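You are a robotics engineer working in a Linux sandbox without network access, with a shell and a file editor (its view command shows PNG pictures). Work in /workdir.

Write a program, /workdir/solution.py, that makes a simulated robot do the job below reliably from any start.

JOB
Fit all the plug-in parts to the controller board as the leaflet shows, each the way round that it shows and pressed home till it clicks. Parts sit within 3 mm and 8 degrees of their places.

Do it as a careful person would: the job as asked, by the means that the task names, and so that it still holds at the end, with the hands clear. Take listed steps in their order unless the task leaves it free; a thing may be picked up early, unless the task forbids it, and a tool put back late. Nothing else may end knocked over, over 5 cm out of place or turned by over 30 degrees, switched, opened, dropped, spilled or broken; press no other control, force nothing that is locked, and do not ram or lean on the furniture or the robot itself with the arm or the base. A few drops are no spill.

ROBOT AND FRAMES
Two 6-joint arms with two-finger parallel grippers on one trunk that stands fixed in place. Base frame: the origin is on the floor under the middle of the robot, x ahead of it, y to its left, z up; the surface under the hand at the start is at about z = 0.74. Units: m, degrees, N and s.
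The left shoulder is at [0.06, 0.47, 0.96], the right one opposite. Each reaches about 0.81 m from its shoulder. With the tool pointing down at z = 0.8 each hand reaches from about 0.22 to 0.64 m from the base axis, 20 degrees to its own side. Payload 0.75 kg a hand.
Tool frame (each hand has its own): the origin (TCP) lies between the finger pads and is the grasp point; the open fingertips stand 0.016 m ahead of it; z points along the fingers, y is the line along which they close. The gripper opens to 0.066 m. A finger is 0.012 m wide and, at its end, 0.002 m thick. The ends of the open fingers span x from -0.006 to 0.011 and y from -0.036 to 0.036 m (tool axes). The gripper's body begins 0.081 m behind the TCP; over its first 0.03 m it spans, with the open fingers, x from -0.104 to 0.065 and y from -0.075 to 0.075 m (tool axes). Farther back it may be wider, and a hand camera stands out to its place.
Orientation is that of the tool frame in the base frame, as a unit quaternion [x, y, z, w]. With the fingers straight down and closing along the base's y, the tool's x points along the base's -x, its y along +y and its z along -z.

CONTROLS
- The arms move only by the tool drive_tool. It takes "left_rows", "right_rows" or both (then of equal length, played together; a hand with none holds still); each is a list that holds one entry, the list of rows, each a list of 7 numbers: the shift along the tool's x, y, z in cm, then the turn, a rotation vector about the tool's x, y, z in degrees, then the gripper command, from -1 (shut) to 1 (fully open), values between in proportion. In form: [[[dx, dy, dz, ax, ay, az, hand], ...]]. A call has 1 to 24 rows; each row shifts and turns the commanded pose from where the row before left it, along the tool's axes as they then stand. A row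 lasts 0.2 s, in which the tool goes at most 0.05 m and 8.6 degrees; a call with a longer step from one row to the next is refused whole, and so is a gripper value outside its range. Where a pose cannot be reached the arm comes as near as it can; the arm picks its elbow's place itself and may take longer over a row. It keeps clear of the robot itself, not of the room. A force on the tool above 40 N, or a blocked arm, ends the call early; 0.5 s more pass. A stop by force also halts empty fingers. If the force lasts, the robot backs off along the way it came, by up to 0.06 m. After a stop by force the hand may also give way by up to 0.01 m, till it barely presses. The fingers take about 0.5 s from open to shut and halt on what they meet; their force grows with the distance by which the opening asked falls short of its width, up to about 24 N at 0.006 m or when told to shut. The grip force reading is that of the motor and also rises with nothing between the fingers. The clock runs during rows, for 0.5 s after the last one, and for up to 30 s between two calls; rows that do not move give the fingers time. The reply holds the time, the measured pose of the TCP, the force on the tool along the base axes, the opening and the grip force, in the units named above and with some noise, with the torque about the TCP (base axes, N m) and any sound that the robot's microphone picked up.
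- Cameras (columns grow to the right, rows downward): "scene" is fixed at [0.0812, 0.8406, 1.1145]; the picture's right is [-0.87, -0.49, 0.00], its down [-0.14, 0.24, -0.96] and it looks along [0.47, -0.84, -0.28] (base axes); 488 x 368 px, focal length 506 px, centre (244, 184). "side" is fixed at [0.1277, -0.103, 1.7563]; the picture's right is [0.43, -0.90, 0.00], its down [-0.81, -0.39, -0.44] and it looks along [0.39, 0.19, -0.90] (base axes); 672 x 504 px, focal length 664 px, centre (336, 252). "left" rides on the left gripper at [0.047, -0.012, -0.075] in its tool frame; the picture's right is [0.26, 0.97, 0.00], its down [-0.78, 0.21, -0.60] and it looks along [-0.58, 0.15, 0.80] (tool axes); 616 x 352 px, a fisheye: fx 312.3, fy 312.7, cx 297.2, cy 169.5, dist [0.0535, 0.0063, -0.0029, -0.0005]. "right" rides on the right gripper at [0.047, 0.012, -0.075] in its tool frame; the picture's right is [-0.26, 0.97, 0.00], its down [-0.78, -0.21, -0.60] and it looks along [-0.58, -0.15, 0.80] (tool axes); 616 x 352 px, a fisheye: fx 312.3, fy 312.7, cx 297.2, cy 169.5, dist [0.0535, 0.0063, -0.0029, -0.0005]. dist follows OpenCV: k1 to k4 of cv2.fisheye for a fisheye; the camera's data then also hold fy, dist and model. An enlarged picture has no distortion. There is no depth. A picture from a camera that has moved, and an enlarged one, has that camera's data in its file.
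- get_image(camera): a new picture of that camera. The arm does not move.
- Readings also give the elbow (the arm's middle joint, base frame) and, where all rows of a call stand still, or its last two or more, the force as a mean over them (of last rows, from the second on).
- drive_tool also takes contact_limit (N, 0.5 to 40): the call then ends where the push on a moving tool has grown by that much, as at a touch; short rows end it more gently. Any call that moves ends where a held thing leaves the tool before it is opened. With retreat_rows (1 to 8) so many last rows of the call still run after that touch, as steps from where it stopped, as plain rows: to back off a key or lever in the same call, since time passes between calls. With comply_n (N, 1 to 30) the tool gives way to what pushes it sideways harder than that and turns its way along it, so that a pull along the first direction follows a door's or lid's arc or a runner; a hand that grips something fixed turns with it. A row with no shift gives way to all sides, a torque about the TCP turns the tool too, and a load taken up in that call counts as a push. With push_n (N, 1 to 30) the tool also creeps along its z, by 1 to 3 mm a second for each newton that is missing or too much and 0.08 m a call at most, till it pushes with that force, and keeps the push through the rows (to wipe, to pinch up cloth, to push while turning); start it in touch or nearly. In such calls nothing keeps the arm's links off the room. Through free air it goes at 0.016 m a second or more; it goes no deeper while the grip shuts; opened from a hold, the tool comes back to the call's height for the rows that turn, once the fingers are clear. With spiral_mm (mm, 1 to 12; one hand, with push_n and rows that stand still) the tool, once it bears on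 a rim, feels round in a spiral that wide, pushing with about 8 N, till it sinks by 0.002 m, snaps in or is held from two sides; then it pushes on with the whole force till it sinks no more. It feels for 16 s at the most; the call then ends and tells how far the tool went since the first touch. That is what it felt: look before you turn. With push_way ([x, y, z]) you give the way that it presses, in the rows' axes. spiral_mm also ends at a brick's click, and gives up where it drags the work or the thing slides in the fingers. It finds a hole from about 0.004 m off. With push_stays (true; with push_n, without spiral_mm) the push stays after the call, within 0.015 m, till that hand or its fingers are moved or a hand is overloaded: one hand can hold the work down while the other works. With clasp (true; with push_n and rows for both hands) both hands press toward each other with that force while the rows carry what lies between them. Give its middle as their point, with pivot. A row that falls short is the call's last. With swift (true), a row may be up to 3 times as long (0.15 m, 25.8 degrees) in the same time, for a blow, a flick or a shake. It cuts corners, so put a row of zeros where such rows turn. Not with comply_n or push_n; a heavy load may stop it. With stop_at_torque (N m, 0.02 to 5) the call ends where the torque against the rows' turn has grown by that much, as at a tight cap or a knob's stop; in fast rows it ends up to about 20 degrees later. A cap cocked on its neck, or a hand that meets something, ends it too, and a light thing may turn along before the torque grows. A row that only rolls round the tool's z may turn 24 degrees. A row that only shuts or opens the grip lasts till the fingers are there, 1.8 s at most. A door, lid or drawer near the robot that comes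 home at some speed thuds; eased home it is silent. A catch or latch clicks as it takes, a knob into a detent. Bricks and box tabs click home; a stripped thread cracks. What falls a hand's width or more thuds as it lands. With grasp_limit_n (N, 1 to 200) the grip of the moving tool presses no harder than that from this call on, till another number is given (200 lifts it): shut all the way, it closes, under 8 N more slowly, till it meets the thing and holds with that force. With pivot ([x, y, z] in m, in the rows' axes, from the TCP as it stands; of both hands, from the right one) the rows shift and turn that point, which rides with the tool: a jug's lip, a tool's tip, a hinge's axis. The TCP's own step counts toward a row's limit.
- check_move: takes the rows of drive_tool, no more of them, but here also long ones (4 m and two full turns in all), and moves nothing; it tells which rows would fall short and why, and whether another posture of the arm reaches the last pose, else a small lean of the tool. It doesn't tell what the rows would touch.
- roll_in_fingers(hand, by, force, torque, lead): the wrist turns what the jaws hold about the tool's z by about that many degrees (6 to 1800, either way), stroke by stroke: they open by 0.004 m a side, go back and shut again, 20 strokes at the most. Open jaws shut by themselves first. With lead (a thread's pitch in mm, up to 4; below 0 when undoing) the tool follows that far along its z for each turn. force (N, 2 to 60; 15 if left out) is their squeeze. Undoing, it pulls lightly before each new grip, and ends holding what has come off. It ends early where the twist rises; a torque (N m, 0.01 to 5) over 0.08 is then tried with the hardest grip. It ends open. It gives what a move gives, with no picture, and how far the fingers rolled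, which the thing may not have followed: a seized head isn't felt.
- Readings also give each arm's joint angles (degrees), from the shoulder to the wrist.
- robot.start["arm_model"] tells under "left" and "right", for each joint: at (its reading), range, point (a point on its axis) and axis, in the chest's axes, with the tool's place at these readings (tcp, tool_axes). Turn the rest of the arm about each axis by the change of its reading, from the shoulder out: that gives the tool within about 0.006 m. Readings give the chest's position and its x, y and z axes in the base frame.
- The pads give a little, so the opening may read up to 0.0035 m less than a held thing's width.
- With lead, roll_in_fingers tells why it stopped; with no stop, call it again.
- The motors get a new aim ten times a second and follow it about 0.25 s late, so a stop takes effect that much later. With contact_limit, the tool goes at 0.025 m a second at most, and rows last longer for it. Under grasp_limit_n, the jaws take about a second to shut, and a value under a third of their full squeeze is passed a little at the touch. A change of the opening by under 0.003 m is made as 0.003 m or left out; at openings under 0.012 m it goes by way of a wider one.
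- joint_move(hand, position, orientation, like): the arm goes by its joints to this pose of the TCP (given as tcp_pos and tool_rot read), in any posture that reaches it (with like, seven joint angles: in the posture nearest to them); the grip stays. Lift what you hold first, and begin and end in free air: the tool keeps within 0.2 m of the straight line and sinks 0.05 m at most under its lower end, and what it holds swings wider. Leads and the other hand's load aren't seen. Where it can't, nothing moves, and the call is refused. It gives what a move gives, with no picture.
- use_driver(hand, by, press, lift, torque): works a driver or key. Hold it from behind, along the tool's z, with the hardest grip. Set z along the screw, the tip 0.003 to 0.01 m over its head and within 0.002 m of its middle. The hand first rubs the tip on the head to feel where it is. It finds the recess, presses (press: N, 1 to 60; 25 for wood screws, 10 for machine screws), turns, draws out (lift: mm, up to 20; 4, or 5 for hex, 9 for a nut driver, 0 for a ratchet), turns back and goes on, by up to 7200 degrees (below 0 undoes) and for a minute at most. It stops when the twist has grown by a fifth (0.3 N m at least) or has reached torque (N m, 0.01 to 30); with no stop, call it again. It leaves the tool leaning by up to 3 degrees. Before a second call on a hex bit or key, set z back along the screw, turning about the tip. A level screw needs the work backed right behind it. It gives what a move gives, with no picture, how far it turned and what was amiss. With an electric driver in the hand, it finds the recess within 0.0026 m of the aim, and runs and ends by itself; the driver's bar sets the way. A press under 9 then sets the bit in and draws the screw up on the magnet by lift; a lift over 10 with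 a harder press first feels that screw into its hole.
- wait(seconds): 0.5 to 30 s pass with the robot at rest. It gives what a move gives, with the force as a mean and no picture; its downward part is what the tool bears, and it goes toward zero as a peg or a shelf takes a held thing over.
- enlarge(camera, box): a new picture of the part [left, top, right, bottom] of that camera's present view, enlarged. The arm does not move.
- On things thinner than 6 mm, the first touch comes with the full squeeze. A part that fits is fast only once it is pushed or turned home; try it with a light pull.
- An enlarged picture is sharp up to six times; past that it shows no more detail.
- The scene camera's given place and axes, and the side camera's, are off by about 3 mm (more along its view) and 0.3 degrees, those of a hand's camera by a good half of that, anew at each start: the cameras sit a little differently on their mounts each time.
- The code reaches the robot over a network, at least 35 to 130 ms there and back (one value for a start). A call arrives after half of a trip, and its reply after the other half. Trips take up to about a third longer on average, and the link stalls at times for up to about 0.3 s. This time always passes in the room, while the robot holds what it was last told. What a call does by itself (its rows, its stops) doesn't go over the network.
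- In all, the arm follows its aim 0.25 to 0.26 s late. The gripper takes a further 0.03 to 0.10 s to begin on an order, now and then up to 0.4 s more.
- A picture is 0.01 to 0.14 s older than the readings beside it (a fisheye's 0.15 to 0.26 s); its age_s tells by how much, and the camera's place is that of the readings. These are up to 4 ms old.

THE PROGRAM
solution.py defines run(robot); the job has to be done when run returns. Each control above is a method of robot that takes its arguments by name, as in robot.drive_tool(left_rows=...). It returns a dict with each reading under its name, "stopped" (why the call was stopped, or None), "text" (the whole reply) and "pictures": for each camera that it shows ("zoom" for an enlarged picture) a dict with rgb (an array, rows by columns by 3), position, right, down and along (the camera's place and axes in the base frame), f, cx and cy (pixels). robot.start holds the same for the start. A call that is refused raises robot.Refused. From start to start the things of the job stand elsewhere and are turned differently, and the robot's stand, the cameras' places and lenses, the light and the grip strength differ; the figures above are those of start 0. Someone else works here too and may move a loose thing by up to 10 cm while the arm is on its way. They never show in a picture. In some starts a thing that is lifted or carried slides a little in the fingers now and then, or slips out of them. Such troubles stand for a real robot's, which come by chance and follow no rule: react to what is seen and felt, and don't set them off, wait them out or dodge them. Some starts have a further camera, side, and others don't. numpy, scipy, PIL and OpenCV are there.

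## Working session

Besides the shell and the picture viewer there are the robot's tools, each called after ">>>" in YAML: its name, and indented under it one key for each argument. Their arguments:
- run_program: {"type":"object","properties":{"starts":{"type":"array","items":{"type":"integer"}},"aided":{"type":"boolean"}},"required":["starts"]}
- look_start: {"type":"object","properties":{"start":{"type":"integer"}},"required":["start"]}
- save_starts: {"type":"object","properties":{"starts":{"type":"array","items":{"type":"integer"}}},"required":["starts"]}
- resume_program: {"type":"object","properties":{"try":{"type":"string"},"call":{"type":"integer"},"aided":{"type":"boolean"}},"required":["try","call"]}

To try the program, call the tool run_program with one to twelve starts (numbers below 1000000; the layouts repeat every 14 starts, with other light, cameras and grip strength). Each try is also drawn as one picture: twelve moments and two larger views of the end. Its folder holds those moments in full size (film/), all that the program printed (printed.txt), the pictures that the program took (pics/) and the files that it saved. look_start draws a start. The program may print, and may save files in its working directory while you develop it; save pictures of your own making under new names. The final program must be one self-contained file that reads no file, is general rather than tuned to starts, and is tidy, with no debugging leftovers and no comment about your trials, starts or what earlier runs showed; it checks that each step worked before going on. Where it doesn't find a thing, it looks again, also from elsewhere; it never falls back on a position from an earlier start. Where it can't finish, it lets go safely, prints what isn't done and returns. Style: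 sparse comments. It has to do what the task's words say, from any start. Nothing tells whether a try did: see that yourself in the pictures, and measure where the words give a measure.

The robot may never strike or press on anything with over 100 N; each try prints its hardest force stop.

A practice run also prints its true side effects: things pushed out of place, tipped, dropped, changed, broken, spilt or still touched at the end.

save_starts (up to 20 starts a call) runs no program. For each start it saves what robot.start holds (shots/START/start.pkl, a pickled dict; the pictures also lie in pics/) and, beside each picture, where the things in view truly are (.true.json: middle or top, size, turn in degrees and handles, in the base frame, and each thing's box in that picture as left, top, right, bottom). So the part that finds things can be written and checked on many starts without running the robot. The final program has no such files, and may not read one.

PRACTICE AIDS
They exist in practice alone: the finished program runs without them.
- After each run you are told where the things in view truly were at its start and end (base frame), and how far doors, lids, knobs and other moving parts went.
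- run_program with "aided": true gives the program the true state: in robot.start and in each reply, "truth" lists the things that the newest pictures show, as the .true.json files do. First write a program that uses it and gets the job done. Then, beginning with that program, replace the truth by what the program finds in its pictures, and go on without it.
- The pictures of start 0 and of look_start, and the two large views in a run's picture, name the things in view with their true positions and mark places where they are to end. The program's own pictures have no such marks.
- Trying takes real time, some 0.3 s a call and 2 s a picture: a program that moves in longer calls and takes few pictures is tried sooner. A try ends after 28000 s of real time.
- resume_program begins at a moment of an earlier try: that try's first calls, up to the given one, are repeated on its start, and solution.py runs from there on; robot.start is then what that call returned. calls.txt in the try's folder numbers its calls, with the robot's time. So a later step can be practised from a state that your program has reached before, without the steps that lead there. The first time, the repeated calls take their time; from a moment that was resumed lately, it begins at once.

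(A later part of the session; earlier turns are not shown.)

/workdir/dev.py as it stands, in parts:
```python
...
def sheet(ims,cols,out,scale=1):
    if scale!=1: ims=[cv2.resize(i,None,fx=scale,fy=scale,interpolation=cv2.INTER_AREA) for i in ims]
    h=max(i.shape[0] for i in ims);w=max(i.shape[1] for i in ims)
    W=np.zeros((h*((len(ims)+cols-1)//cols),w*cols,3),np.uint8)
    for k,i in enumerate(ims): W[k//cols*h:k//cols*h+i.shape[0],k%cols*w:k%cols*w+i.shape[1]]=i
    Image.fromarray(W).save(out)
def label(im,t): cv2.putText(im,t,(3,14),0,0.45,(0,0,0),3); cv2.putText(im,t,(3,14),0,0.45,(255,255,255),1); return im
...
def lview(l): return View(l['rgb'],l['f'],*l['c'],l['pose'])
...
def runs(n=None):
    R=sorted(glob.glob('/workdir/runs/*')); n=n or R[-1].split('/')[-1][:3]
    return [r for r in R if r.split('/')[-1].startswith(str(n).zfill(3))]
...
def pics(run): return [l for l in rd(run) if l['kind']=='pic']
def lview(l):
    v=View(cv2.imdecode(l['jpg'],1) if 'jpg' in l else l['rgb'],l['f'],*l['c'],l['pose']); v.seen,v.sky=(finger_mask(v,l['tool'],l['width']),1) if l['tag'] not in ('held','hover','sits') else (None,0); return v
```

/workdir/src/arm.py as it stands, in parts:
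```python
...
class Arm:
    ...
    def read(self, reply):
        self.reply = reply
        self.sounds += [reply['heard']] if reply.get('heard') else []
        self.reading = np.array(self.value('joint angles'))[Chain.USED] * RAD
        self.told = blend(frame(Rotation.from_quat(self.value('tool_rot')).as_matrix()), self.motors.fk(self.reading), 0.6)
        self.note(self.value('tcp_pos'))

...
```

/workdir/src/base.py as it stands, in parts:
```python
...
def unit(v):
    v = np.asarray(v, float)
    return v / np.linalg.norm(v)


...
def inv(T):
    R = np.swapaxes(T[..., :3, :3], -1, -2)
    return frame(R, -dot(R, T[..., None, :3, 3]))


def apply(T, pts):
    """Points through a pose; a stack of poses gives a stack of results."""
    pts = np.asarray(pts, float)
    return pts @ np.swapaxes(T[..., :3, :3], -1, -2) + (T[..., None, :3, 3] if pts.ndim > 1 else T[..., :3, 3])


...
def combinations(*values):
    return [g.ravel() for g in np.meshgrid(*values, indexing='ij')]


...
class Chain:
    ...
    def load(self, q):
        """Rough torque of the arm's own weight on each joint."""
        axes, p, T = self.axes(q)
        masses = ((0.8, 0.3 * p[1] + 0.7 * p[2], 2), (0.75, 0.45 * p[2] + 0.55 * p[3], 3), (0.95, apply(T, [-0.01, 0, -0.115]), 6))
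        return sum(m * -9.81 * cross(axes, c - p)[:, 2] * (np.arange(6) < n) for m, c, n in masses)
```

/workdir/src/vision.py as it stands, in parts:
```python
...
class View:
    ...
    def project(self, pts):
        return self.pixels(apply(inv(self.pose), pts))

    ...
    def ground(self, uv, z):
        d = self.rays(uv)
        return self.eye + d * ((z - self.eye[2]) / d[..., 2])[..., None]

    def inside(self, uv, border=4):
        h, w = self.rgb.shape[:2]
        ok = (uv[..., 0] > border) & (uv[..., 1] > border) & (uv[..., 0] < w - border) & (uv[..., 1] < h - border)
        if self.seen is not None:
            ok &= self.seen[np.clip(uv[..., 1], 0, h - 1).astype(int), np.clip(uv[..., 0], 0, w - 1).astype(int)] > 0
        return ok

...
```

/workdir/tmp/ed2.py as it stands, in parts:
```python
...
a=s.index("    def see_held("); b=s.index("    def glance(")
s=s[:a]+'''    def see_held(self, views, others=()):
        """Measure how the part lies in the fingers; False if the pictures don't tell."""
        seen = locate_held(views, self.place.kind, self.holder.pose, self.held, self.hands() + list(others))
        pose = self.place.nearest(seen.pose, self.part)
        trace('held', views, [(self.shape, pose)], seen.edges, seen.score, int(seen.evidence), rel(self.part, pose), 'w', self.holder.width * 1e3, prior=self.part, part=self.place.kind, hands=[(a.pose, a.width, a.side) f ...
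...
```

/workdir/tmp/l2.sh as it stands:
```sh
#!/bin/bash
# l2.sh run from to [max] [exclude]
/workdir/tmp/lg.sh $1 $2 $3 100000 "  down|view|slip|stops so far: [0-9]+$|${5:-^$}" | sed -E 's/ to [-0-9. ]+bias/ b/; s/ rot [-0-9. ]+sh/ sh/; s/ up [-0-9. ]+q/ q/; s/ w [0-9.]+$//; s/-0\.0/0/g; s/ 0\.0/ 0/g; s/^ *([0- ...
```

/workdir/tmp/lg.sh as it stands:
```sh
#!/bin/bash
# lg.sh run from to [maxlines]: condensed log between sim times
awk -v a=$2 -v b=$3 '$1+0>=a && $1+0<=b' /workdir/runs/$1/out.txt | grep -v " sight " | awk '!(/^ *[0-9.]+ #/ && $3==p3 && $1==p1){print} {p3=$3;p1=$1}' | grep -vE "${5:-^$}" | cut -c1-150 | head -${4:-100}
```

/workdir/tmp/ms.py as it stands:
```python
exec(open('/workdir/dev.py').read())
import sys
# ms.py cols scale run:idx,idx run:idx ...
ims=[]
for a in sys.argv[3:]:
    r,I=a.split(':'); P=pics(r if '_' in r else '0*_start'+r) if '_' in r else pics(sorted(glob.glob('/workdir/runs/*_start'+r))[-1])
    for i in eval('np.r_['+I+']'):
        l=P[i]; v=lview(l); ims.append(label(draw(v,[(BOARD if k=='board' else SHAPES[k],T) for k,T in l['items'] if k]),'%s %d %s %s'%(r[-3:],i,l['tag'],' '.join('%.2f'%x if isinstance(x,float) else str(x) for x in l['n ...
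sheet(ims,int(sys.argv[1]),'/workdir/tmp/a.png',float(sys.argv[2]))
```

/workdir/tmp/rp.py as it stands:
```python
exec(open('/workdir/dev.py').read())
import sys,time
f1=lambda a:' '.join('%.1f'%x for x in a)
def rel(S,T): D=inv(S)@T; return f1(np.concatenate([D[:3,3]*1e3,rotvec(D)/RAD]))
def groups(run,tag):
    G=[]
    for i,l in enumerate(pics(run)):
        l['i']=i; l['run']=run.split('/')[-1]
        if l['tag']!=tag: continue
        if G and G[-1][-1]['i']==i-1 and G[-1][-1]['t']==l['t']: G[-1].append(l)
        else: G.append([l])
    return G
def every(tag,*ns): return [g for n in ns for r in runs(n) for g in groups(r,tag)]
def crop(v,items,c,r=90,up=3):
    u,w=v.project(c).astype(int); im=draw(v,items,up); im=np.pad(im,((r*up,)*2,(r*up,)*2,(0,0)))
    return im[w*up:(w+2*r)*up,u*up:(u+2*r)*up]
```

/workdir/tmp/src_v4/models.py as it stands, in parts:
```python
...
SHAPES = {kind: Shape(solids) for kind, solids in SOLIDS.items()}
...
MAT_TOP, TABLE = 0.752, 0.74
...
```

View /workdir/tmp/a.png

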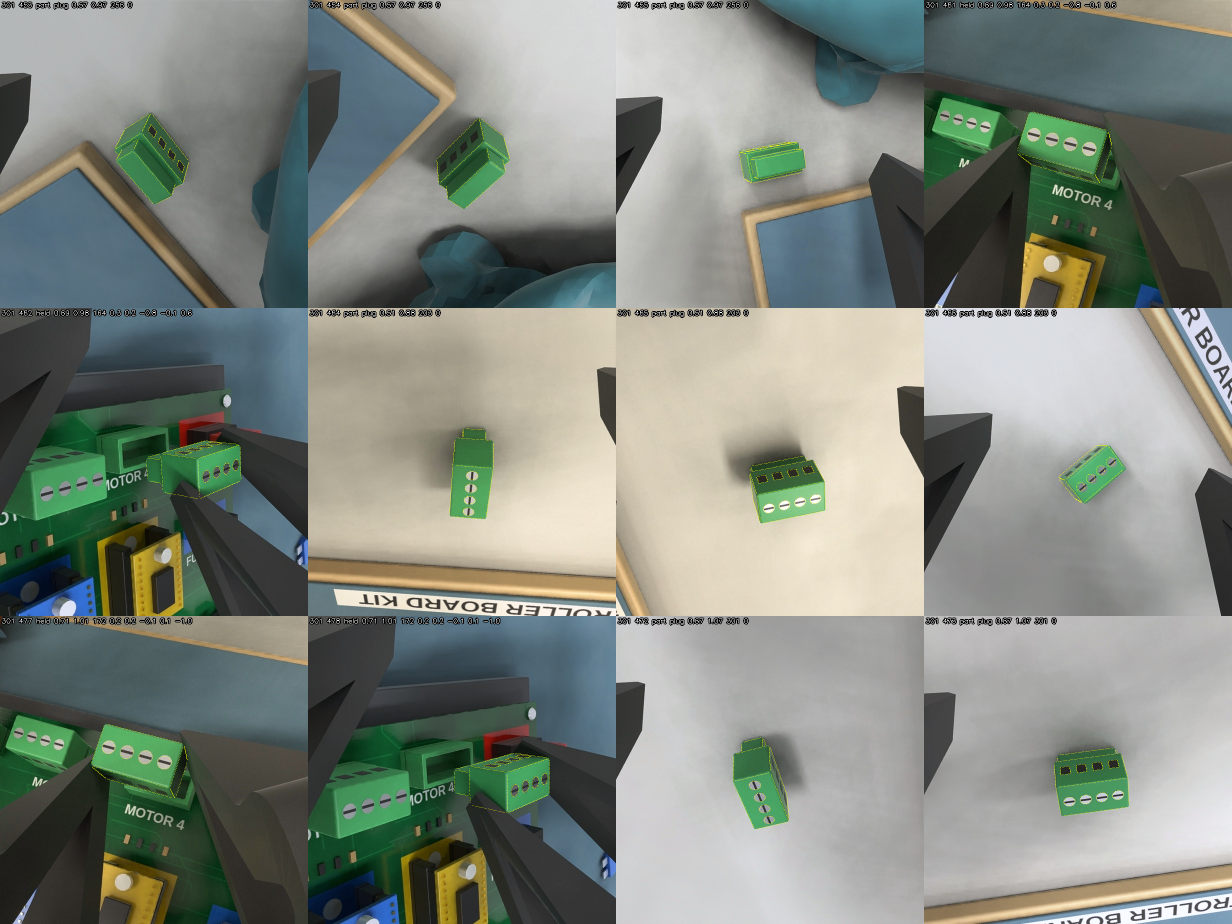

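```bash
cd /workdir; cat dev.py | cut -c1-200; ls pics | head -30; grep -l -i leaflet runs/*/printed.txt | head; ls runs | awk -F_ '{print $1}' | uniq | tr '\n' ' '; ls runs/002*/pics runs/003*/pics | head -40
```

```text
exec(open('/workdir/src/base.py').read())
import json, pickle, glob
from PIL import Image
np.set_printoptions(precision=4,suppress=True,linewidth=200)
def loadpic(f):
    p={k:(np.array(v) if isinstance(v,list) else v) for k,v in json.load(open(f[:-4]+'.json')).items()}
    p['rgb']=np.array(Image.open(f).convert('RGB')); return p
def camT(p):
    R=np.stack([p['right'],p['down'],p['along']],1); u,_,v=np.linalg.svd(R)
    return frame(u@v,p['position'])
def proj(p,pts,T=None):
    c=apply(inv(camT(p) if T is None else T),pts)
    return np.stack([p['cx']+p['f']*c[...,0]/c[...,2],p['cy']+p['f']*c[...,1]/c[...,2]],-1)
def back(p,uv,z,T=None):
    T=camT(p) if T is None else T; uv=np.array(uv,float)
    d=np.stack([(uv[...,0]-p['cx'])/p['f'],(uv[...,1]-p['cy'])/p['f'],np.ones(uv.shape[:-1])],-1)@T[:3,:3].T
    return T[:3,3]+d*((z-T[2,3])/d[...,2])[...,None]
def tri(obs):
    A=np.zeros((3,3));b=np.zeros(3)
    for p,uv in obs:
        T=camT(p); d=unit(T[:3,:3]@[(uv[0]-p['cx'])/p['f'],(uv[1]-p['cy'])/p['f'],1]); M=np.eye(3)-np.outer(d,d); A+=M;b+=M@T[:3,3]
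    return np.linalg.solve(A,b)
def lastrun(): return sorted(glob.glob('/workdir/runs/*'))[-1]
exec(open('/workdir/src/vision.py').read())
def mkview(p,gain=1): return View(p['rgb']*np.asarray(gain,np.float32),p['f'],p['cx']-.5,p['cy']-.5,camT(p))
def draw(view,items,up=1):
    im=np.clip(view.rgb,0,255).astype(np.uint8).copy()
    if up!=1: im=cv2.resize(im,None,fx=up,fy=up,interpolation=cv2.INTER_CUBIC)
    for sh,T,*c in items:
        o=sh.outline(apply(inv(T),view.pose[:3,3]),0.0004 if sh.size.max()<.1 else .0007)
        for u,v in (view.project(apply(T,o['pts']))+.5)*up:
            if 0<=u<im.shape[1] and 0<=v<im.shape[0]: im[int(v),int(u)]=c[0] if c else (255,255,0)
    return im
def sheet(ims,cols,out,scale=1):
    if scale!=1: ims=[cv2.resize(i,None,fx=scale,fy=scale,interpolation=cv2.INTER_AREA) for i in ims]
    h=max(i.shape[0] for i in ims);w=max(i.shape[1] for i in ims)
    W=np.zeros((h*((len(ims)+cols-1)//cols),w*cols,3),np.uint8)
    for k,i in enumerate(ims): W[k//cols*h:k//cols*h+i.shape[0],k%cols*w:k%cols*w+i.shape[1]]=i
    Image.fromarray(W).save(out)
def label(im,t): cv2.putText(im,t,(3,14),0,0.45,(0,0,0),3); cv2.putText(im,t,(3,14),0,0.45,(255,255,255),1); return im
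for _f in ('models','search','hand','arm','plan'): exec(open('/workdir/src/%s.py'%_f).read())
def lview(l): return View(l['rgb'],l['f'],*l['c'],l['pose'])
def loadlog(run=None): return pickle.load(open((run or lastrun())+'/log.pkl','rb'))
exec(open('/workdir/src/table.py').read())
def runs(n=None):
    R=sorted(glob.glob('/workdir/runs/*')); n=n or R[-1].split('/')[-1][:3]
    return [r for r in R if r.split('/')[-1].startswith(str(n).zfill(3))]
def rd(run):
    if not run.startswith('/'): run=glob.glob('/workdir/runs/'+run)[0]
    f=open(run+'/log.pk','rb'); L=[]
    try:
        while 1: L.append(pickle.load(f))
    except EOFError: return L
def pics(run): return [l for l in rd(run) if l['kind']=='pic']
def lview(l):
    v=View(cv2.imdecode(l['jpg'],1) if 'jpg' in l else l['rgb'],l['f'],*l['c'],l['pose']); v.seen,v.sky=(finger_mask(v,l['tool'],l['width']),1) if l['tag'] not in ('held','hover','sits') else (None,0)
002 003 005 006 007 008 009 010 011 012 013 014 015 016 017 018 019 020 021 022 023 024 025 026 027 028 029 030 031 runs/002_start0/pics:
000_left.json
000_left.png
000_right.json
000_right.png
000_scene.json
000_scene.png
000_side.json
000_side.png
001_zoom.json
001_zoom.png
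002_zoom.json
002_zoom.png
003_zoom.json
003_zoom.png
004_zoom.json
004_zoom.png
005_zoom.json
005_zoom.png
006_zoom.json
006_zoom.png
007_zoom.json
007_zoom.png
008_zoom.json
008_zoom.png
009_zoom.json
009_zoom.png
010_zoom.json
010_zoom.png
011_zoom.json
011_zoom.png
012_zoom.json
012_zoom.png
013_zoom.json
013_zoom.png

runs/003_start2/pics:
000_left.json
000_left.png
000_right.json
```

```bash
cd /workdir; python3 - <<'E'
exec(open('dev.py').read())
fs=sorted(glob.glob('runs/002_start0/pics/*zoom.png'))
sheet([label(cv2.resize(np.array(Image.open(f).convert('RGB')),(300,225)),f[-12:]) for f in fs],5,'tmp/a.png')
E
```

```text
(no output)
```

View /workdir/tmp/a.png

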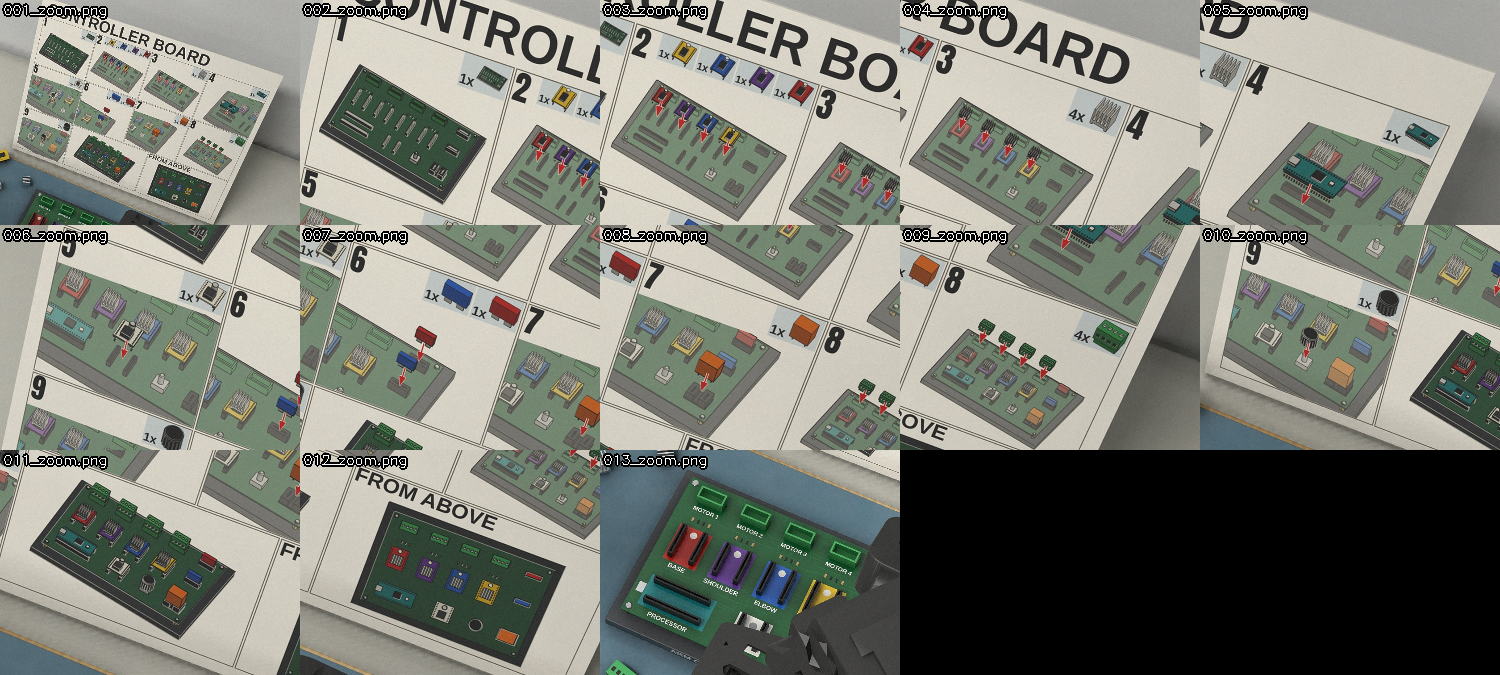

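```bash
cd /workdir; python3 - <<'E'
exec(open('dev.py').read())
P=pics('031_start301')
ims=[]
for i in (461,462,464,465,466,473):
    l=P[i]; v=lview(l); T=l['items'][0][1]
    c=v.project(apply(T,SHAPES['plug'].middle)).astype(int); h=130 if i>463 else 230
    im=np.clip(v.rgb,0,255).astype(np.uint8); im=cv2.getRectSubPix(im,(2*h,2*h),(float(c[0]-(90 if i<463 else 0)),float(c[1])))
    e=apply(inv(T),v.eye); print(i,unit(e))
    ims.append(label(cv2.resize(im,(460,460),interpolation=cv2.INTER_CUBIC),'%d eye %s'%(i,np.round(unit(e),2))))
sheet(ims,3,'tmp/a.png')
E
```

```text
461 [-0.2228  0.1706  0.9598]
462 [ 0.7269 -0.2273  0.6481]
464 [-0.611  -0.0246  0.7913]
465 [ 0.1345 -0.5392  0.8313]
466 [-0.1595  0.206   0.9655]
473 [ 0.0246 -0.5613  0.8272]
```

View /workdir/tmp/a.png

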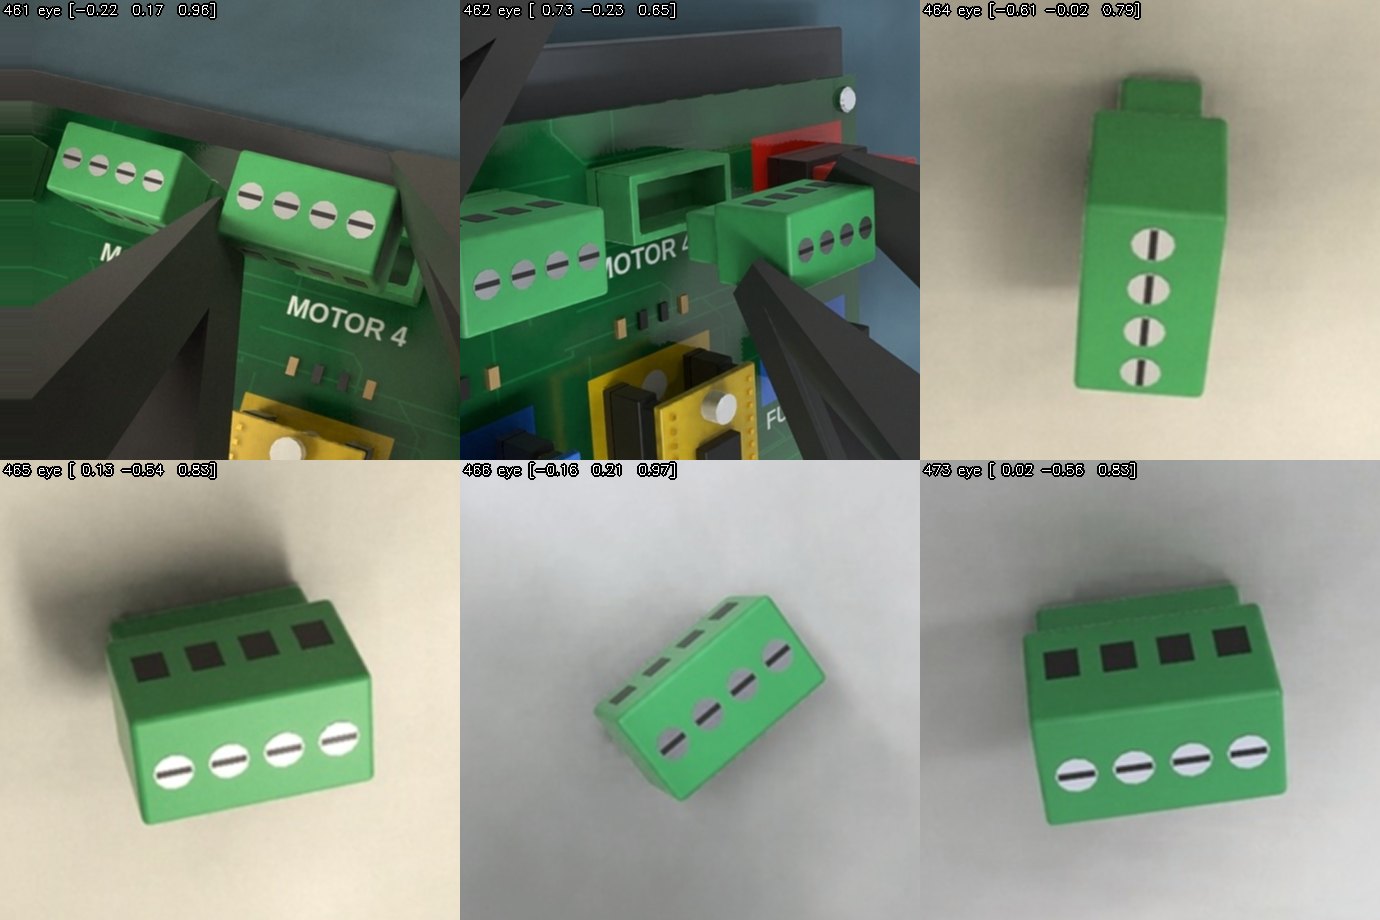

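```bash
cd /workdir; tmp/l2.sh 031_start301 3019 3226 40 'sight|survey|step|pick'; echo; tmp/l2.sh 031_start305 2805 3200 40 'sight|survey|step|pick'
```

```text
3019 #378 part right blue fuse 0.69 1.09 195 0
3019 grasp right 19.00 tilt 46.36 in part 44.00 q 15.3 51.4 80.2 55.5 61.4 -122.9
3029 #381 hover right 0.59 0.96 -0.3 -0.1 -0.1 0.1 0.1 -0.1
3037 settled 5.41 -3.8 -0.9 -3.4 0.4 -1.1 0
3037 SETBACK the fingers did not get to it
3045 spot blue fuse 511.1 -196.5 755.2 True 0.66
3064 #382 part right blue fuse 0.66 1.06 186 0
3064 grasp right 19.00 tilt 45.59 in part 44.00 q 15.6 50.6 81.6 55.7 59.8 -121.3
3075 #385 hover right 0.64 1.02 -0.3 -0.1 0 -0.1 0 0
3082 settled 5.47 -3.7 -1.8 -3.3 0.5 -0.8 -0.2
3082 SETBACK the fingers did not get to it
3091 spot blue fuse 510.7 -196.6 755.1 True 0.66
3107 #386 part right blue fuse 0.69 1.09 195 0
3107 grasp right 19.00 tilt 42.08 in part 48.00 q 16.1 49.7 82.4 52.8 57.1 59.7
3121 #389 hover right 0.59 0.93 0.3 0 0.1 0 0.1 0
3128 settled 5.69 3.9 -0.1 -3.7 0.3 1.1 0
3128 SETBACK the fingers did not get to it
3138 spot blue fuse 510.8 -196.6 755.0 True 0.66
3153 #390 part right blue fuse 0.69 1.08 193 0
3153 grasp right 19.00 tilt 42.14 in part 48.00 q 16.2 48.6 84.8 54.6 54.8 60.0
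3164 #393 hover right 0.58 0.92 0 0 -0.1 0 0 0
3172 settled 5.95 3.4 1.1 -4.5 -0.3 0.8 0
3172 SETBACK the fingers did not get to it
3181 spot blue fuse 510.1 -196.8 755.2 True 0.66
3200 #394 part right blue fuse 0.70 1.09 195 0
3200 grasp right 19.00 tilt 46.00 in part 44.00 q 15.5 49.3 84.7 58.6 56.9 -123.2
3211 #397 hover right 0.60 0.98 0.2 0.1 0 0 -0.1 -0.1
3218 settled 5.98 -4.7 -1.8 -2.8 0.4 -1.0 -0.3
3218 SETBACK the fingers did not get to it

2818 #292 part right red fuse 0.71 1.12 226 0
2818 grasp right 19.00 tilt 1.84 in part 92.00 q 25.6 36.9 94.7 2.5 49.1 -119.6
2833 #295 hover right 0.64 0.96 -0.2 0.1 0.3 0 -0.1 0
2840 settled 9.13 0.8 -3.1 -8.4 1.0 0.5 0.1
2840 SETBACK the fingers did not get to it
2849 spot red fuse 469.4 -268.1 755.4 True 0.63
2866 #296 part right red fuse 0.68 1.09 215 0
2866 grasp right 19.00 tilt 1.84 in part 92.00 q 25.6 36.9 94.6 2.5 49.2 -119.5
2880 #299 hover right 0.67 1.00 0.1 -0.1 0.2 0 0 0
2887 settled 9.03 0.5 -3.7 -8.0 1.6 0.6 0
2887 SETBACK the fingers did not get to it
2896 spot red fuse 469.6 -268.1 755.4 True 0.62
2910 #300 part right red fuse 0.67 1.08 213 0
2910 grasp right 19.00 tilt 21.93 in part 112.00 q 17.4 45.2 81.6 19.3 67.7 44.0
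2922 #303 hover right 0.67 1.10 0.4 0 0.1 0 0 0
2929 settled 6.97 2.7 0 -6.3 0.4 0.8 -0.5
2929 SETBACK the fingers did not get to it
2937 spot red fuse 469.7 -268.3 755.4 True 0.63
2951 #304 part right red fuse 0.71 1.12 227 0
2951 grasp right 19.00 tilt 17.77 in part 108.00 q 18.7 40.7 88.8 16.8 61.8 -135.3
2965 #307 hover right 0.55 0.72 0 -0.1 0 0 -0.1 0
2972 settled 1.24 -0.1 0.7 -1.0 -0.4 -0.4 0
2975 grip 19.00 17.80
2980 #308 held right 0.47 0.75 25 0.2 -0.1 -1.2 -0.4 -0.1 -1.4
2980 direct right inf
2980 stop inf across 16.84
2996 #309 held right 0.50 0.91 58 0.2 0.9 0.3 5.9 -3.2 0.9
2996 offer 1.22 -0.1 0 0 0 0 0
3004 settled 0.83 -0.5 -0.1 0.6 -0.1 -0.1 0.2
3006 grip 5.00 4.10
3018 #311 held left 0.63 0.99 8 -1.9 -0.1 -0.1 -0.6 5.5 -0.2
3018 direct left inf
3018 stop inf across 17.25
3039 #312 held left 0.47 0.84 27 2.3 0.1 1.0 -0.7 -4.9 1.0
3039 offer 0.87 0 0 0 0 0 0
3042 settled 0.44 -0.1 0 0.4 -0.2 0.1 0.1
3044 grip 19.00 18.10
3059 #314 held right 0.58 0.95 34 -0.2 -0.4 -0.3 1.8 0.2 -0.3
3059 direct right inf
3059 stop inf across 16.31
```

```bash
cd /workdir; python3 tmp/ms.py 4 0.55 301:378,379,380,381 305:292,293,294,295; tmp/l2.sh 031_start305 3059 4240 70 'sight|survey|step|pick|offer|hover|held'
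```

```text
3059 direct right inf
3059 stop inf across 16.31
3076 settled 0.79 -0.6 0 0.6 -0.2 0.1 -0.3
3079 grip 5.00 3.80
3092 direct left inf
3092 stop inf across 17.11
3105 down -1.4 -1.2 1.6 -0.3 0.1 0.1
3110 spot red fuse 454.6 207.2 763.2 True
3121 #319 part left red fuse 0.67 1.07 217 0
3121 grasp left 19.00 tilt 1.96 in part 92.00 q 33.7 42.8 82.2 -0.2 53.1 4.4
3134 settled 0.85 -0.5 0.1 -0.7 0 -0.1 0
3136 grip 19.00 17.80
3143 direct left inf
3143 stop inf across 17.05
3170 settled 1.80 -1.3 0.8 -0.7 -0.4 -0.4 0.1
3172 grip 5.00 4.10
3186 direct right inf
3186 stop inf across 11.48
3211 settled 0.54 0.1 -0.4 -0.1 0.2 0.2 -0.4
3213 grip 5.00 3.80
3227 direct left inf
3227 stop inf across 15.59
3255 settled 1.01 0.7 0.1 0.6 0.2 0.3 0
3258 grip 5.00 3.80
3271 direct right inf
3271 stop inf across 11.64
3289 down 0.4 -0.8 -0.7 -0.2 0.1 0.6
3294 spot red fuse 457.1 -107.9 762.9 True
3311 #334 part right red fuse 0.61 0.98 124 0
3311 grasp right 5.00 tilt 17.98 in part 108.00 q 48.1 45.1 78.2 -21.1 51.0 78.5
3334 settled 0.96 -0.4 0.5 -0.7 -0.1 -0.1 -0.1
3336 grip 5.00 3.80
3338 direct right inf
3338 stop inf across 10.41
3362 settled 0.89 -0.8 -0.3 -0.4 -0.2 0 -0.2
3365 grip 5.00 3.80
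3379 direct left 2.98
3388 insert left tilt 51.87 q 43.0 69.0 37.2 -50.2 44.0 72.7
3439 after False 0.7 -0.5 2.6 -1.3 -12.2 0
3451 SETBACK the board is not seen where it was
3475 #346 check right 0.66 -1.8 3.3 0.1 0.1 0.1 2.0
3490 down -4.0 -1.6 -0.7 -0.3 0.1 0.1
3495 RESULT 10 red fuse FAILED the board is not seen where it was clicked False fail 4 regrip 2 pokes 0 sim 690 wall 973
3495 ===== blue fuse cpu 243.49 MB 502
3495 spot blue fuse 386.0 -120.0 747.0 False 0.37
3520 #348 part right blue fuse 0.66 1.06 216 0
3520 grasp right 19.00 tilt 6.04 in part 84.00 q 49.7 41.6 88.3 -7.5 48.3 -101.9
3543 settled 2.00 0.8 -1.0 -1.5 0.3 0.1 0
3545 grip 19.00 17.80
3551 direct right inf
3551 stop inf across 16.38
3580 settled 0.56 0.4 -0.2 -0.3 -0.1 0.2 -0.2
3583 grip 5.00 3.80
3598 direct left inf
3598 stop inf across 16.83
3635 settled 0.26 0.2 0.1 0.1 0.2 0.2 0.1
3637 grip 19.00 17.80
3654 direct right inf
3654 stop inf across 16.07
3673 settled 0.87 -0.6 0.6 -0.3 0 0.3 -0.1
3676 grip 5.00 3.80
3688 direct left inf
3688 stop inf across 16.48
3703 down -1.1 0.5 -2.0 0.2 0.1 -0.3
3708 spot blue fuse 447.6 198.6 765.9 True
3722 #363 part left blue fuse 0.72 1.12 229 0
3722 grasp left 19.00 tilt 2.21 in part 92.00 q 33.3 38.6 90.7 1.8 49.3 131.6
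3742 settled 0.72 -0.3 0.2 0.6 -0.1 -0.1 0.1
3745 grip 19.00 17.80
3748 direct left inf
```

View /workdir/tmp/a.png

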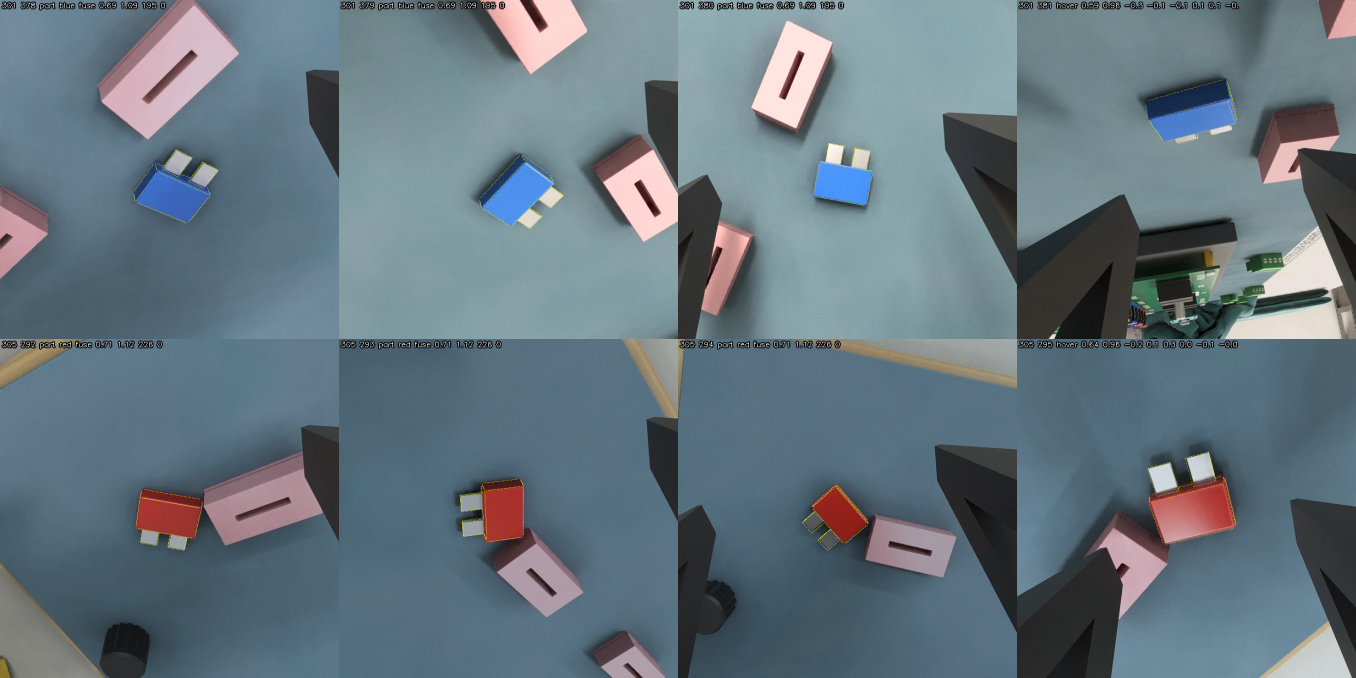

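```bash
cd /workdir; for s in 295 298 303 305 300; do grep -n -B3 -E "SETBACK (it could not be put|joint_move)" runs/031_start$s/out.txt | grep -vE " (sight|slip|step|  down|TEXT .* stops so far)" | cut -c1-260 | head -9; echo; done
```

```text
789-1708.2 stop inf across 6.56
790-1724.7 TEXT right right hand out of reach, approached as far as the arm can: row 1 (row 1: the arm would meet the robot's body; short by 0.014 m and 7.0 degrees)
791-1724.7 RESYNC right 63.82 26.60 40.2 38.6 135.9 142.7 84.1 63.8
792:1724.7 SETBACK joint_move was refused: it found no way there; nothing moved
793-1737.2 direct left inf
794-1737.2 stop inf across 7.11
795-1748.7 RESYNC right 59.95 26.21 39.8 38.6 135.7 142.1 83.9 63.4
796:1748.7 SETBACK joint_move was refused: it found no way there; nothing moved
--

2125-4768.2 #400 held right 0.59 0.93 89 0.2 0.1 -0.2 0.3 -0.2 -0.5 w 20.90
2126-4773.7 down -6.1 10.4 21.9 3.1 0.6 0.3
2127:4775.1 SETBACK it could not be put down
--
2133-4797.6 #401 held right 0.59 0.92 87 -0.1 -0.1 0.1 -0.3 -0.1 0.0 w 20.90
2134-4803.3 down -6.4 9.6 21.7 2.9 0.8 0.3
2135:4804.7 SETBACK it could not be put down

961-2013.6 #188 check right 0.71 -0.1 0.0 -0.3 -0.0 0.1 -0.0
962-2022.8 #189 held left 0.55 0.82 81 0.2 -0.4 0.5 2.1 0.8 -0.5 w 22.40
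963-2027.4 down 1.5 -5.9 10.9 -1.2 0.5 1.0
964:2028.8 SETBACK it could not be put down
--
1478-3025.4 direct right inf
1479-3025.4 stop inf across 15.99
1480-3038.7 RESYNC left 34.92 16.17 46.1 27.6 138.0 153.0 64.4 56.0
1481:3038.7 SETBACK joint_move was refused: it found no way there; nothing moved

2441-5234.0 #473 held right 0.58 0.97 52 0.0 -0.2 -0.3 -0.4 -0.7 0.5 w 10.80
2442-5239.4 down 8.5 -8.3 22.9 -1.5 -1.6 -0.6
2443:5240.9 SETBACK it could not be put down
--
2449-5263.2 #474 held right 0.49 0.84 40 -0.2 0.5 0.5 1.2 1.7 -0.6 w 10.80
2450-5268.6 down 3.2 11.9 23.3 2.0 -0.5 -0.5
2451:5270.0 SETBACK it could not be put down

963-1943.7 #153 held right 0.67 0.86 95 -0.2 -0.5 -0.1 -0.5 0.6 -0.5 w 12.90
964-1948.1 down 3.3 -4.6 15.8 -2.5 -1.2 0.1
965:1949.5 SETBACK it could not be put down
--
968-1963.2 #154 held right 0.69 0.88 103 -0.2 -0.1 -0.0 0.2 0.6 -0.8 w 12.90
969-1968.0 down 2.5 -5.3 16.0 -2.8 -1.0 -0.1
970:1969.4 SETBACK it could not be put down
```

```bash
cd /workdir; python3 - <<'E'
import json,glob,numpy as np
for s in range(14):
    T={}
    for f in glob.glob('shots/%d/pics/*.true.json'%s):
        d=json.load(open(f))
        for t in (d if isinstance(d,list) else d.get('things',d)):
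            if s==0 and not T: print(t)
            p=t.get('middle') or t.get('top'); T[(t['name'],tuple(np.round(p,3)))]=t
    b=[t for (n,p),t in T.items() if 'board' in n.lower()][0]
    bp=np.array((b.get('middle') or b.get('top'))[:2]); a=np.radians(b['turn'] if 'turn' in b else b['turn_deg'])
    R=np.array([[np.cos(a),np.sin(a)],[-np.sin(a),np.cos(a)]])
    o=[]
    for (n,p),t in T.items():
        if t is b or any(k in n for k in ('mat','leaflet','cloth')): continue
        for d in np.arange(0,0.075,0.002):
            q=np.abs(R@(np.array(p[:2])-bp+[d,0]))-[0.115,0.0775]
            if np.linalg.norm(np.maximum(q,0))<0.015: o.append('%s(%d,%d)@%d'%(n[:12],p[0]*1e3,p[1]*1e3,d*1e3)); break
    print(s,bp,round(np.degrees(a)),len(T),o)
E
```

```text
{'name': 'controller board', 'centre': [0.559, 0.03, 0.772], 'size': [0.23, 0.155, 0.041], 'yaw': -90.0, 'tilt': 0, 'foot_top_z': [0.752, 0.793], 'box': [293, 210, 425, 327]}Traceback (most recent call last):
  File "<stdin>", line 8, in <module>
    return _wrapfunc(a, 'round', decimals=decimals, out=out)
    return _wrapit(obj, method, *args, **kwds)
    result = getattr(arr, method)(*args, **kwds)
TypeError: unsupported operand type(s) for *: 'NoneType' and 'float'
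```

```bash
cd /workdir; cat > tmp/lay.py <<'E'
import json,glob,numpy as np
def things(s):
    T={}
    for f in glob.glob('/workdir/shots/%d/pics/*.true.json'%s):
        d=json.load(open(f))
        for t in (d if isinstance(d,list) else d.get('things',d)):
            if 'centre' in t: T[(t['name'],tuple(np.round(t['centre'],3)))]=t
    return T
if __name__=='__main__':
  for s in range(28):
    T=things(s)
    b=[t for (n,p),t in T.items() if n=='controller board'][0]
    bp=np.array(b['centre'][:2]); a=np.radians(b['yaw'])
    R=np.array([[np.cos(a),np.sin(a)],[-np.sin(a),np.cos(a)]])
    o=[]
    for (n,p),t in T.items():
        if t is b or any(k in n for k in ('mat','leaflet','cloth')): continue
        for d in np.arange(0,0.075,0.002):
            q=np.abs(R@(np.array(p[:2])-bp+[d,0]))-[0.115,0.0775]
            if np.linalg.norm(np.maximum(q,0))<0.015: o.append('%s(%d,%d,%d)@%d'%(n[:12],*np.array(p)*1e3,d*1e3)); break
    m=[t for (n,p),t in T.items() if 'mat' in n or 'leaf' in n]
    print(s,bp,round(np.degrees(a)),len(T),o,[(t['name'][:5],t['centre'][:2],t['yaw']) for t in m])
  print(sorted({n for s in range(14) for n,p in things(s)}))
E
python3 tmp/lay.py | cut -c1-250; python3 tmp/ms.py 4 0.5 298:400,401 303:189 305:473 300:153 > /dev/null; grep -B6 "SETBACK it could not be put" runs/031_start295/out.txt | cut -c1-150 | head -20
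```

```text
0 [0.559 0.03 ] -90 16 ['green termin(424,44,758)@44', 'green termin(442,112,758)@26'] []
1 [0.562 0.027] -90 16 ['green termin(436,6,758)@34'] []
2 [0.559 0.03 ] -90 16 ['green termin(421,46,758)@46', 'green termin(426,111,758)@42'] []
3 [0.559 0.03 ] -90 16 ['green termin(430,149,758)@38'] []
4 [0.576 0.007] -176 16 [] []
5 [0.522 0.015] 18 16 [] []
6 [0.503 0.009] 148 16 [] []
7 [0.559 0.03 ] -90 16 ['green termin(447,45,758)@20'] []
8 [0.537 0.021] 133 16 [] []
9 [0.576 0.049] -178 16 [] []
10 [0.559 0.03 ] -90 16 ['green termin(452,76,758)@16', 'green termin(423,1,758)@44'] []
11 [0.577 0.017] 3 16 ['green termin(432,4,758)@16'] []
12 [ 0.55  -0.009] 173 16 [] []
13 [0.559 0.03 ] -90 16 ['green termin(447,145,758)@20', 'green termin(424,79,758)@44'] []
14 [0.559 0.03 ] -90 16 ['green termin(424,44,758)@44', 'green termin(442,112,758)@26'] []
15 [0.562 0.027] -90 16 ['green termin(436,6,758)@34'] []
16 [0.559 0.03 ] -90 16 ['green termin(421,46,758)@46', 'green termin(426,111,758)@42'] []
17 [0.559 0.03 ] -90 16 ['green termin(430,149,758)@38'] []
18 [0.576 0.007] -176 16 [] []
19 [0.522 0.015] 18 16 [] []
20 [0.503 0.009] 148 16 [] []
21 [0.559 0.03 ] -90 16 ['green termin(447,45,758)@20'] []
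22 [0.537 0.021] 133 16 [] []
23 [0.576 0.049] -178 16 [] []
24 [0.559 0.03 ] -90 16 ['green termin(452,76,758)@16', 'green termin(423,1,758)@44'] []
25 [0.577 0.017] 3 16 ['green termin(432,4,758)@16'] []
26 [ 0.55  -0.009] 173 16 [] []
27 [0.559 0.03 ] -90 16 ['green termin(447,145,758)@20', 'green termin(424,80,758)@44'] []
['blue driver module', 'controller board', 'green terminal plug', 'heat sink', 'orange relay', 'purple driver module', 'red driver module', 'teal processor module', 'white regulator module', 'yellow driver module']
4021.2 grip 22.00 20.90
4023.3 #361 held left 0.66 1.07 110 -0.6 0.2 -0.2 0.5 0.2 -0.6 w 20.90
4023.3 direct left inf
4023.3 stop 6.21 across 15.61
4030.4 #362 held left 0.57 0.94 89 0.2 -0.0 0.1 0.4 -0.3 -0.1 w 20.90
4036.1 down 11.1 4.3 22.9 2.1 -2.2 -0.7
4037.5 SETBACK it could not be put down
4046.0 direct left inf
4046.0 stop 6.20 across 15.84
4054.7 #363 held left 0.60 0.96 91 0.0 -0.0 0.1 0.0 0.2 0.2 w 20.90
4060.3 down 12.1 3.9 22.6 2.2 -2.3 -0.3
4061.7 SETBACK it could not be put down
--
4117.8 stop 6.46 across 15.63
4127.1   slip left -0.2 0.6 0.1
4128.5   slip left -0.1 0.6 -0.0
4129.9   slip left -0.1 0.6 0.1
4131.2 #370 held left 0.60 0.97 74 0.2 -0.1 0.5 0.5 0.2 0.2 w 20.90
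4136.6 down 7.7 10.8 22.5 3.1 -1.2 -0.7
4138.0 SETBACK it could not be put down
```

View /workdir/tmp/a.png

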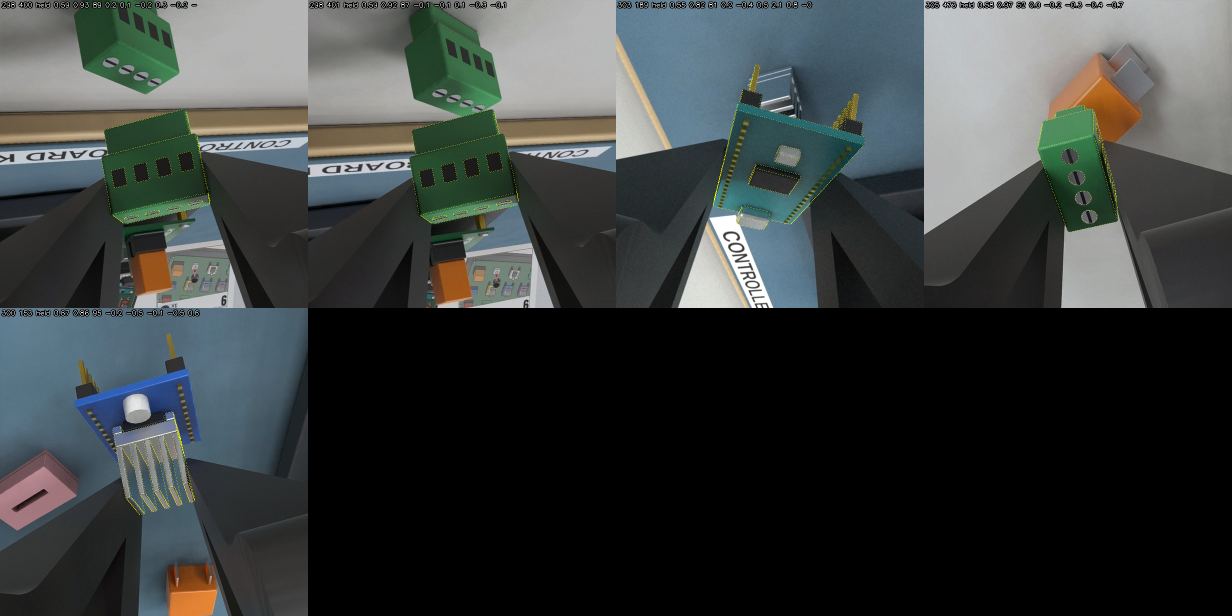

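```bash
cd /workdir; cat tmp/ch.py; cat > tmp/wb.py <<'E'
exec(open('/workdir/dev.py').read())
np.set_printoptions(precision=2)
for run in runs(31)+runs(30)[:3]:
    P=pics(run); S=[l for l in P if l['tag']=='survey'][:18]
    if not S: continue
    B=S[0]['board']
    for arm in ('left','right'):
        res={'mat':[],'table':[],'fing':[]}
        for l in S:
            if l['arm']!=arm: continue
            rgb=cv2.imdecode(l['jpg'],1).astype(np.float32); v=lview(l)
            uv=np.stack(combinations(np.arange(10,600,8),np.arange(10,600,8)),1); g=v.ground(uv,MAT_TOP); c=rgb[uv[:,1],uv[:,0]]
            seen=v.inside(uv); b=np.abs(apply(inv(B),g))[:,:2]-[.16,.12]
            m=seen&(np.abs(g[:,0]-.545)<.1)&(np.abs(g[:,1]-.03)<.3)&(b.max(1)>0)
            t=seen&(g[:,0]<.37)&(g[:,0]>.22)&(np.abs(g[:,1])<.3)
            if m.sum()>200: res['mat'].append(np.median(c[m],0))
            if t.sum()>200: res['table'].append(np.median(c[t],0))
        o=run[-3:]+' '+arm[0]
        for k in ('mat','table'):
            a=np.array(res[k]); 
            if len(a): o+=' | %s n%d G %d..%d r/g %.2f±%.2f b/g %.2f±%.2f'%(k,len(a),a[:,1].min(),a[:,1].max(),(a[:,0]/a[:,1]).mean(),(a[:,0]/a[:,1]).std(),(a[:,2]/a[:,1]).mean(),(a[:,2]/a[:,1]).std())
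        print(o)
E
python3 tmp/wb.py
```

```text
exec(open('/workdir/tmp/rp.py').read())
def chart_of(r):
    S=[l for l in pics(r) if l['tag']=='survey'][:18]
    c=Chart(S[0]['board'])
    for l in S: c.add(lview(l),l['point'],0.2)
    c.lay_out(); c.sort_out(); return c
def rgb_of(t):
    t=t.astype(np.float32); m=np.exp(t[...,2]); a=t[...,0]*m/0.707; b=t[...,1]*m/0.408; s=3*(m-22)
    B=(s-b)/3; return np.clip(np.stack([(s-B+a)/2,(s-B-a)/2,B],-1),0,255).astype(np.uint8)
def show(c):
    im=np.ascontiguousarray(rgb_of(c.tints)); pal=np.array([p[0] for p in PAINTS.values()],np.uint8)
    p=pal[c.paint]; p[c.paint==c.BARE]=255; p[c.paint==c.GREY]=(255,0,255); p[c.cloth>0]=(200,255,255); p[~c.open]=(230,230,200)
    for x in (im,p): x[np.abs(c.beyond.astype(np.float32))<0.001]=(255,0,0)
    return [np.ascontiguousarray(x[150:760,130:1300][::-1,::-1]) for x in (im,p)]
if __name__=='__main__':
    ims=[]
    for r in [sorted(glob.glob('/workdir/runs/*_start'+a))[-1] for a in sys.argv[1:]]:
        c=chart_of(r); print(r[-3:],f1(c.mat[:3,3]*1e3),'%.1f'%(np.arctan2(c.mat[1,0],c.mat[0,0])/RAD),f1(c.half*1e3),f1(np.array(c.leaflet)*1e3)); ims+=show(c)
    im=np.concatenate([np.concatenate(ims[k:k+2],1) for k in range(0,len(ims),2)],0)
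    cv2.imwrite('/workdir/tmp/a.png',cv2.resize(im,None,fx=0.68,fy=0.68,interpolation=cv2.INTER_AREA)[...,::-1])
295 l | mat n7 G 112..145 r/g 0.78±0.01 b/g 1.09±0.01 | table n2 G 203..218 r/g 1.01±0.00 b/g 0.94±0.00
295 r | mat n6 G 102..147 r/g 0.79±0.01 b/g 1.10±0.00 | table n5 G 216..241 r/g 1.01±0.00 b/g 0.95±0.01
298 l | mat n7 G 104..152 r/g 0.76±0.01 b/g 1.12±0.01 | table n3 G 187..236 r/g 0.98±0.00 b/g 0.95±0.00
298 r | mat n6 G 121..137 r/g 0.82±0.01 b/g 1.08±0.01 | table n5 G 207..231 r/g 1.05±0.00 b/g 0.94±0.00
300 l | mat n7 G 109..135 r/g 0.78±0.01 b/g 1.06±0.01 | table n3 G 173..212 r/g 1.01±0.00 b/g 0.91±0.00
300 r | mat n6 G 100..110 r/g 0.80±0.00 b/g 1.05±0.01 | table n4 G 181..207 r/g 1.04±0.00 b/g 0.90±0.00
301 l | mat n6 G 126..179 r/g 0.80±0.01 b/g 1.07±0.00 | table n3 G 211..251 r/g 1.00±0.00 b/g 0.93±0.01
301 r | mat n6 G 117..173 r/g 0.82±0.01 b/g 1.04±0.01 | table n5 G 216..255 r/g 1.03±0.02 b/g 0.94±0.03
303 l | mat n7 G 88..117 r/g 0.78±0.01 b/g 1.08±0.01 | table n3 G 158..181 r/g 1.01±0.00 b/g 0.92±0.00
303 r | mat n7 G 84..111 r/g 0.75±0.01 b/g 1.13±0.01 | table n5 G 168..203 r/g 0.97±0.00 b/g 0.95±0.00
305 l | mat n7 G 130..167 r/g 0.78±0.01 b/g 1.11±0.00 | table n3 G 207..254 r/g 1.00±0.00 b/g 0.97±0.01
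305 r | mat n6 G 121..144 r/g 0.80±0.01 b/g 1.10±0.01 | table n4 G 208..232 r/g 1.02±0.00 b/g 0.95±0.00Traceback (most recent call last):
  File "/workdir/tmp/wb.py", line 4, in <module>
    P=pics(run); S=[l for l in P if l['tag']=='survey'][:18]
  File "<string>", line 54, in pics
  File "<string>", line 50, in rd
FileNotFoundError: [Errno 2] No such file or directory: '/workdir/runs/030_start0/log.pk'
```

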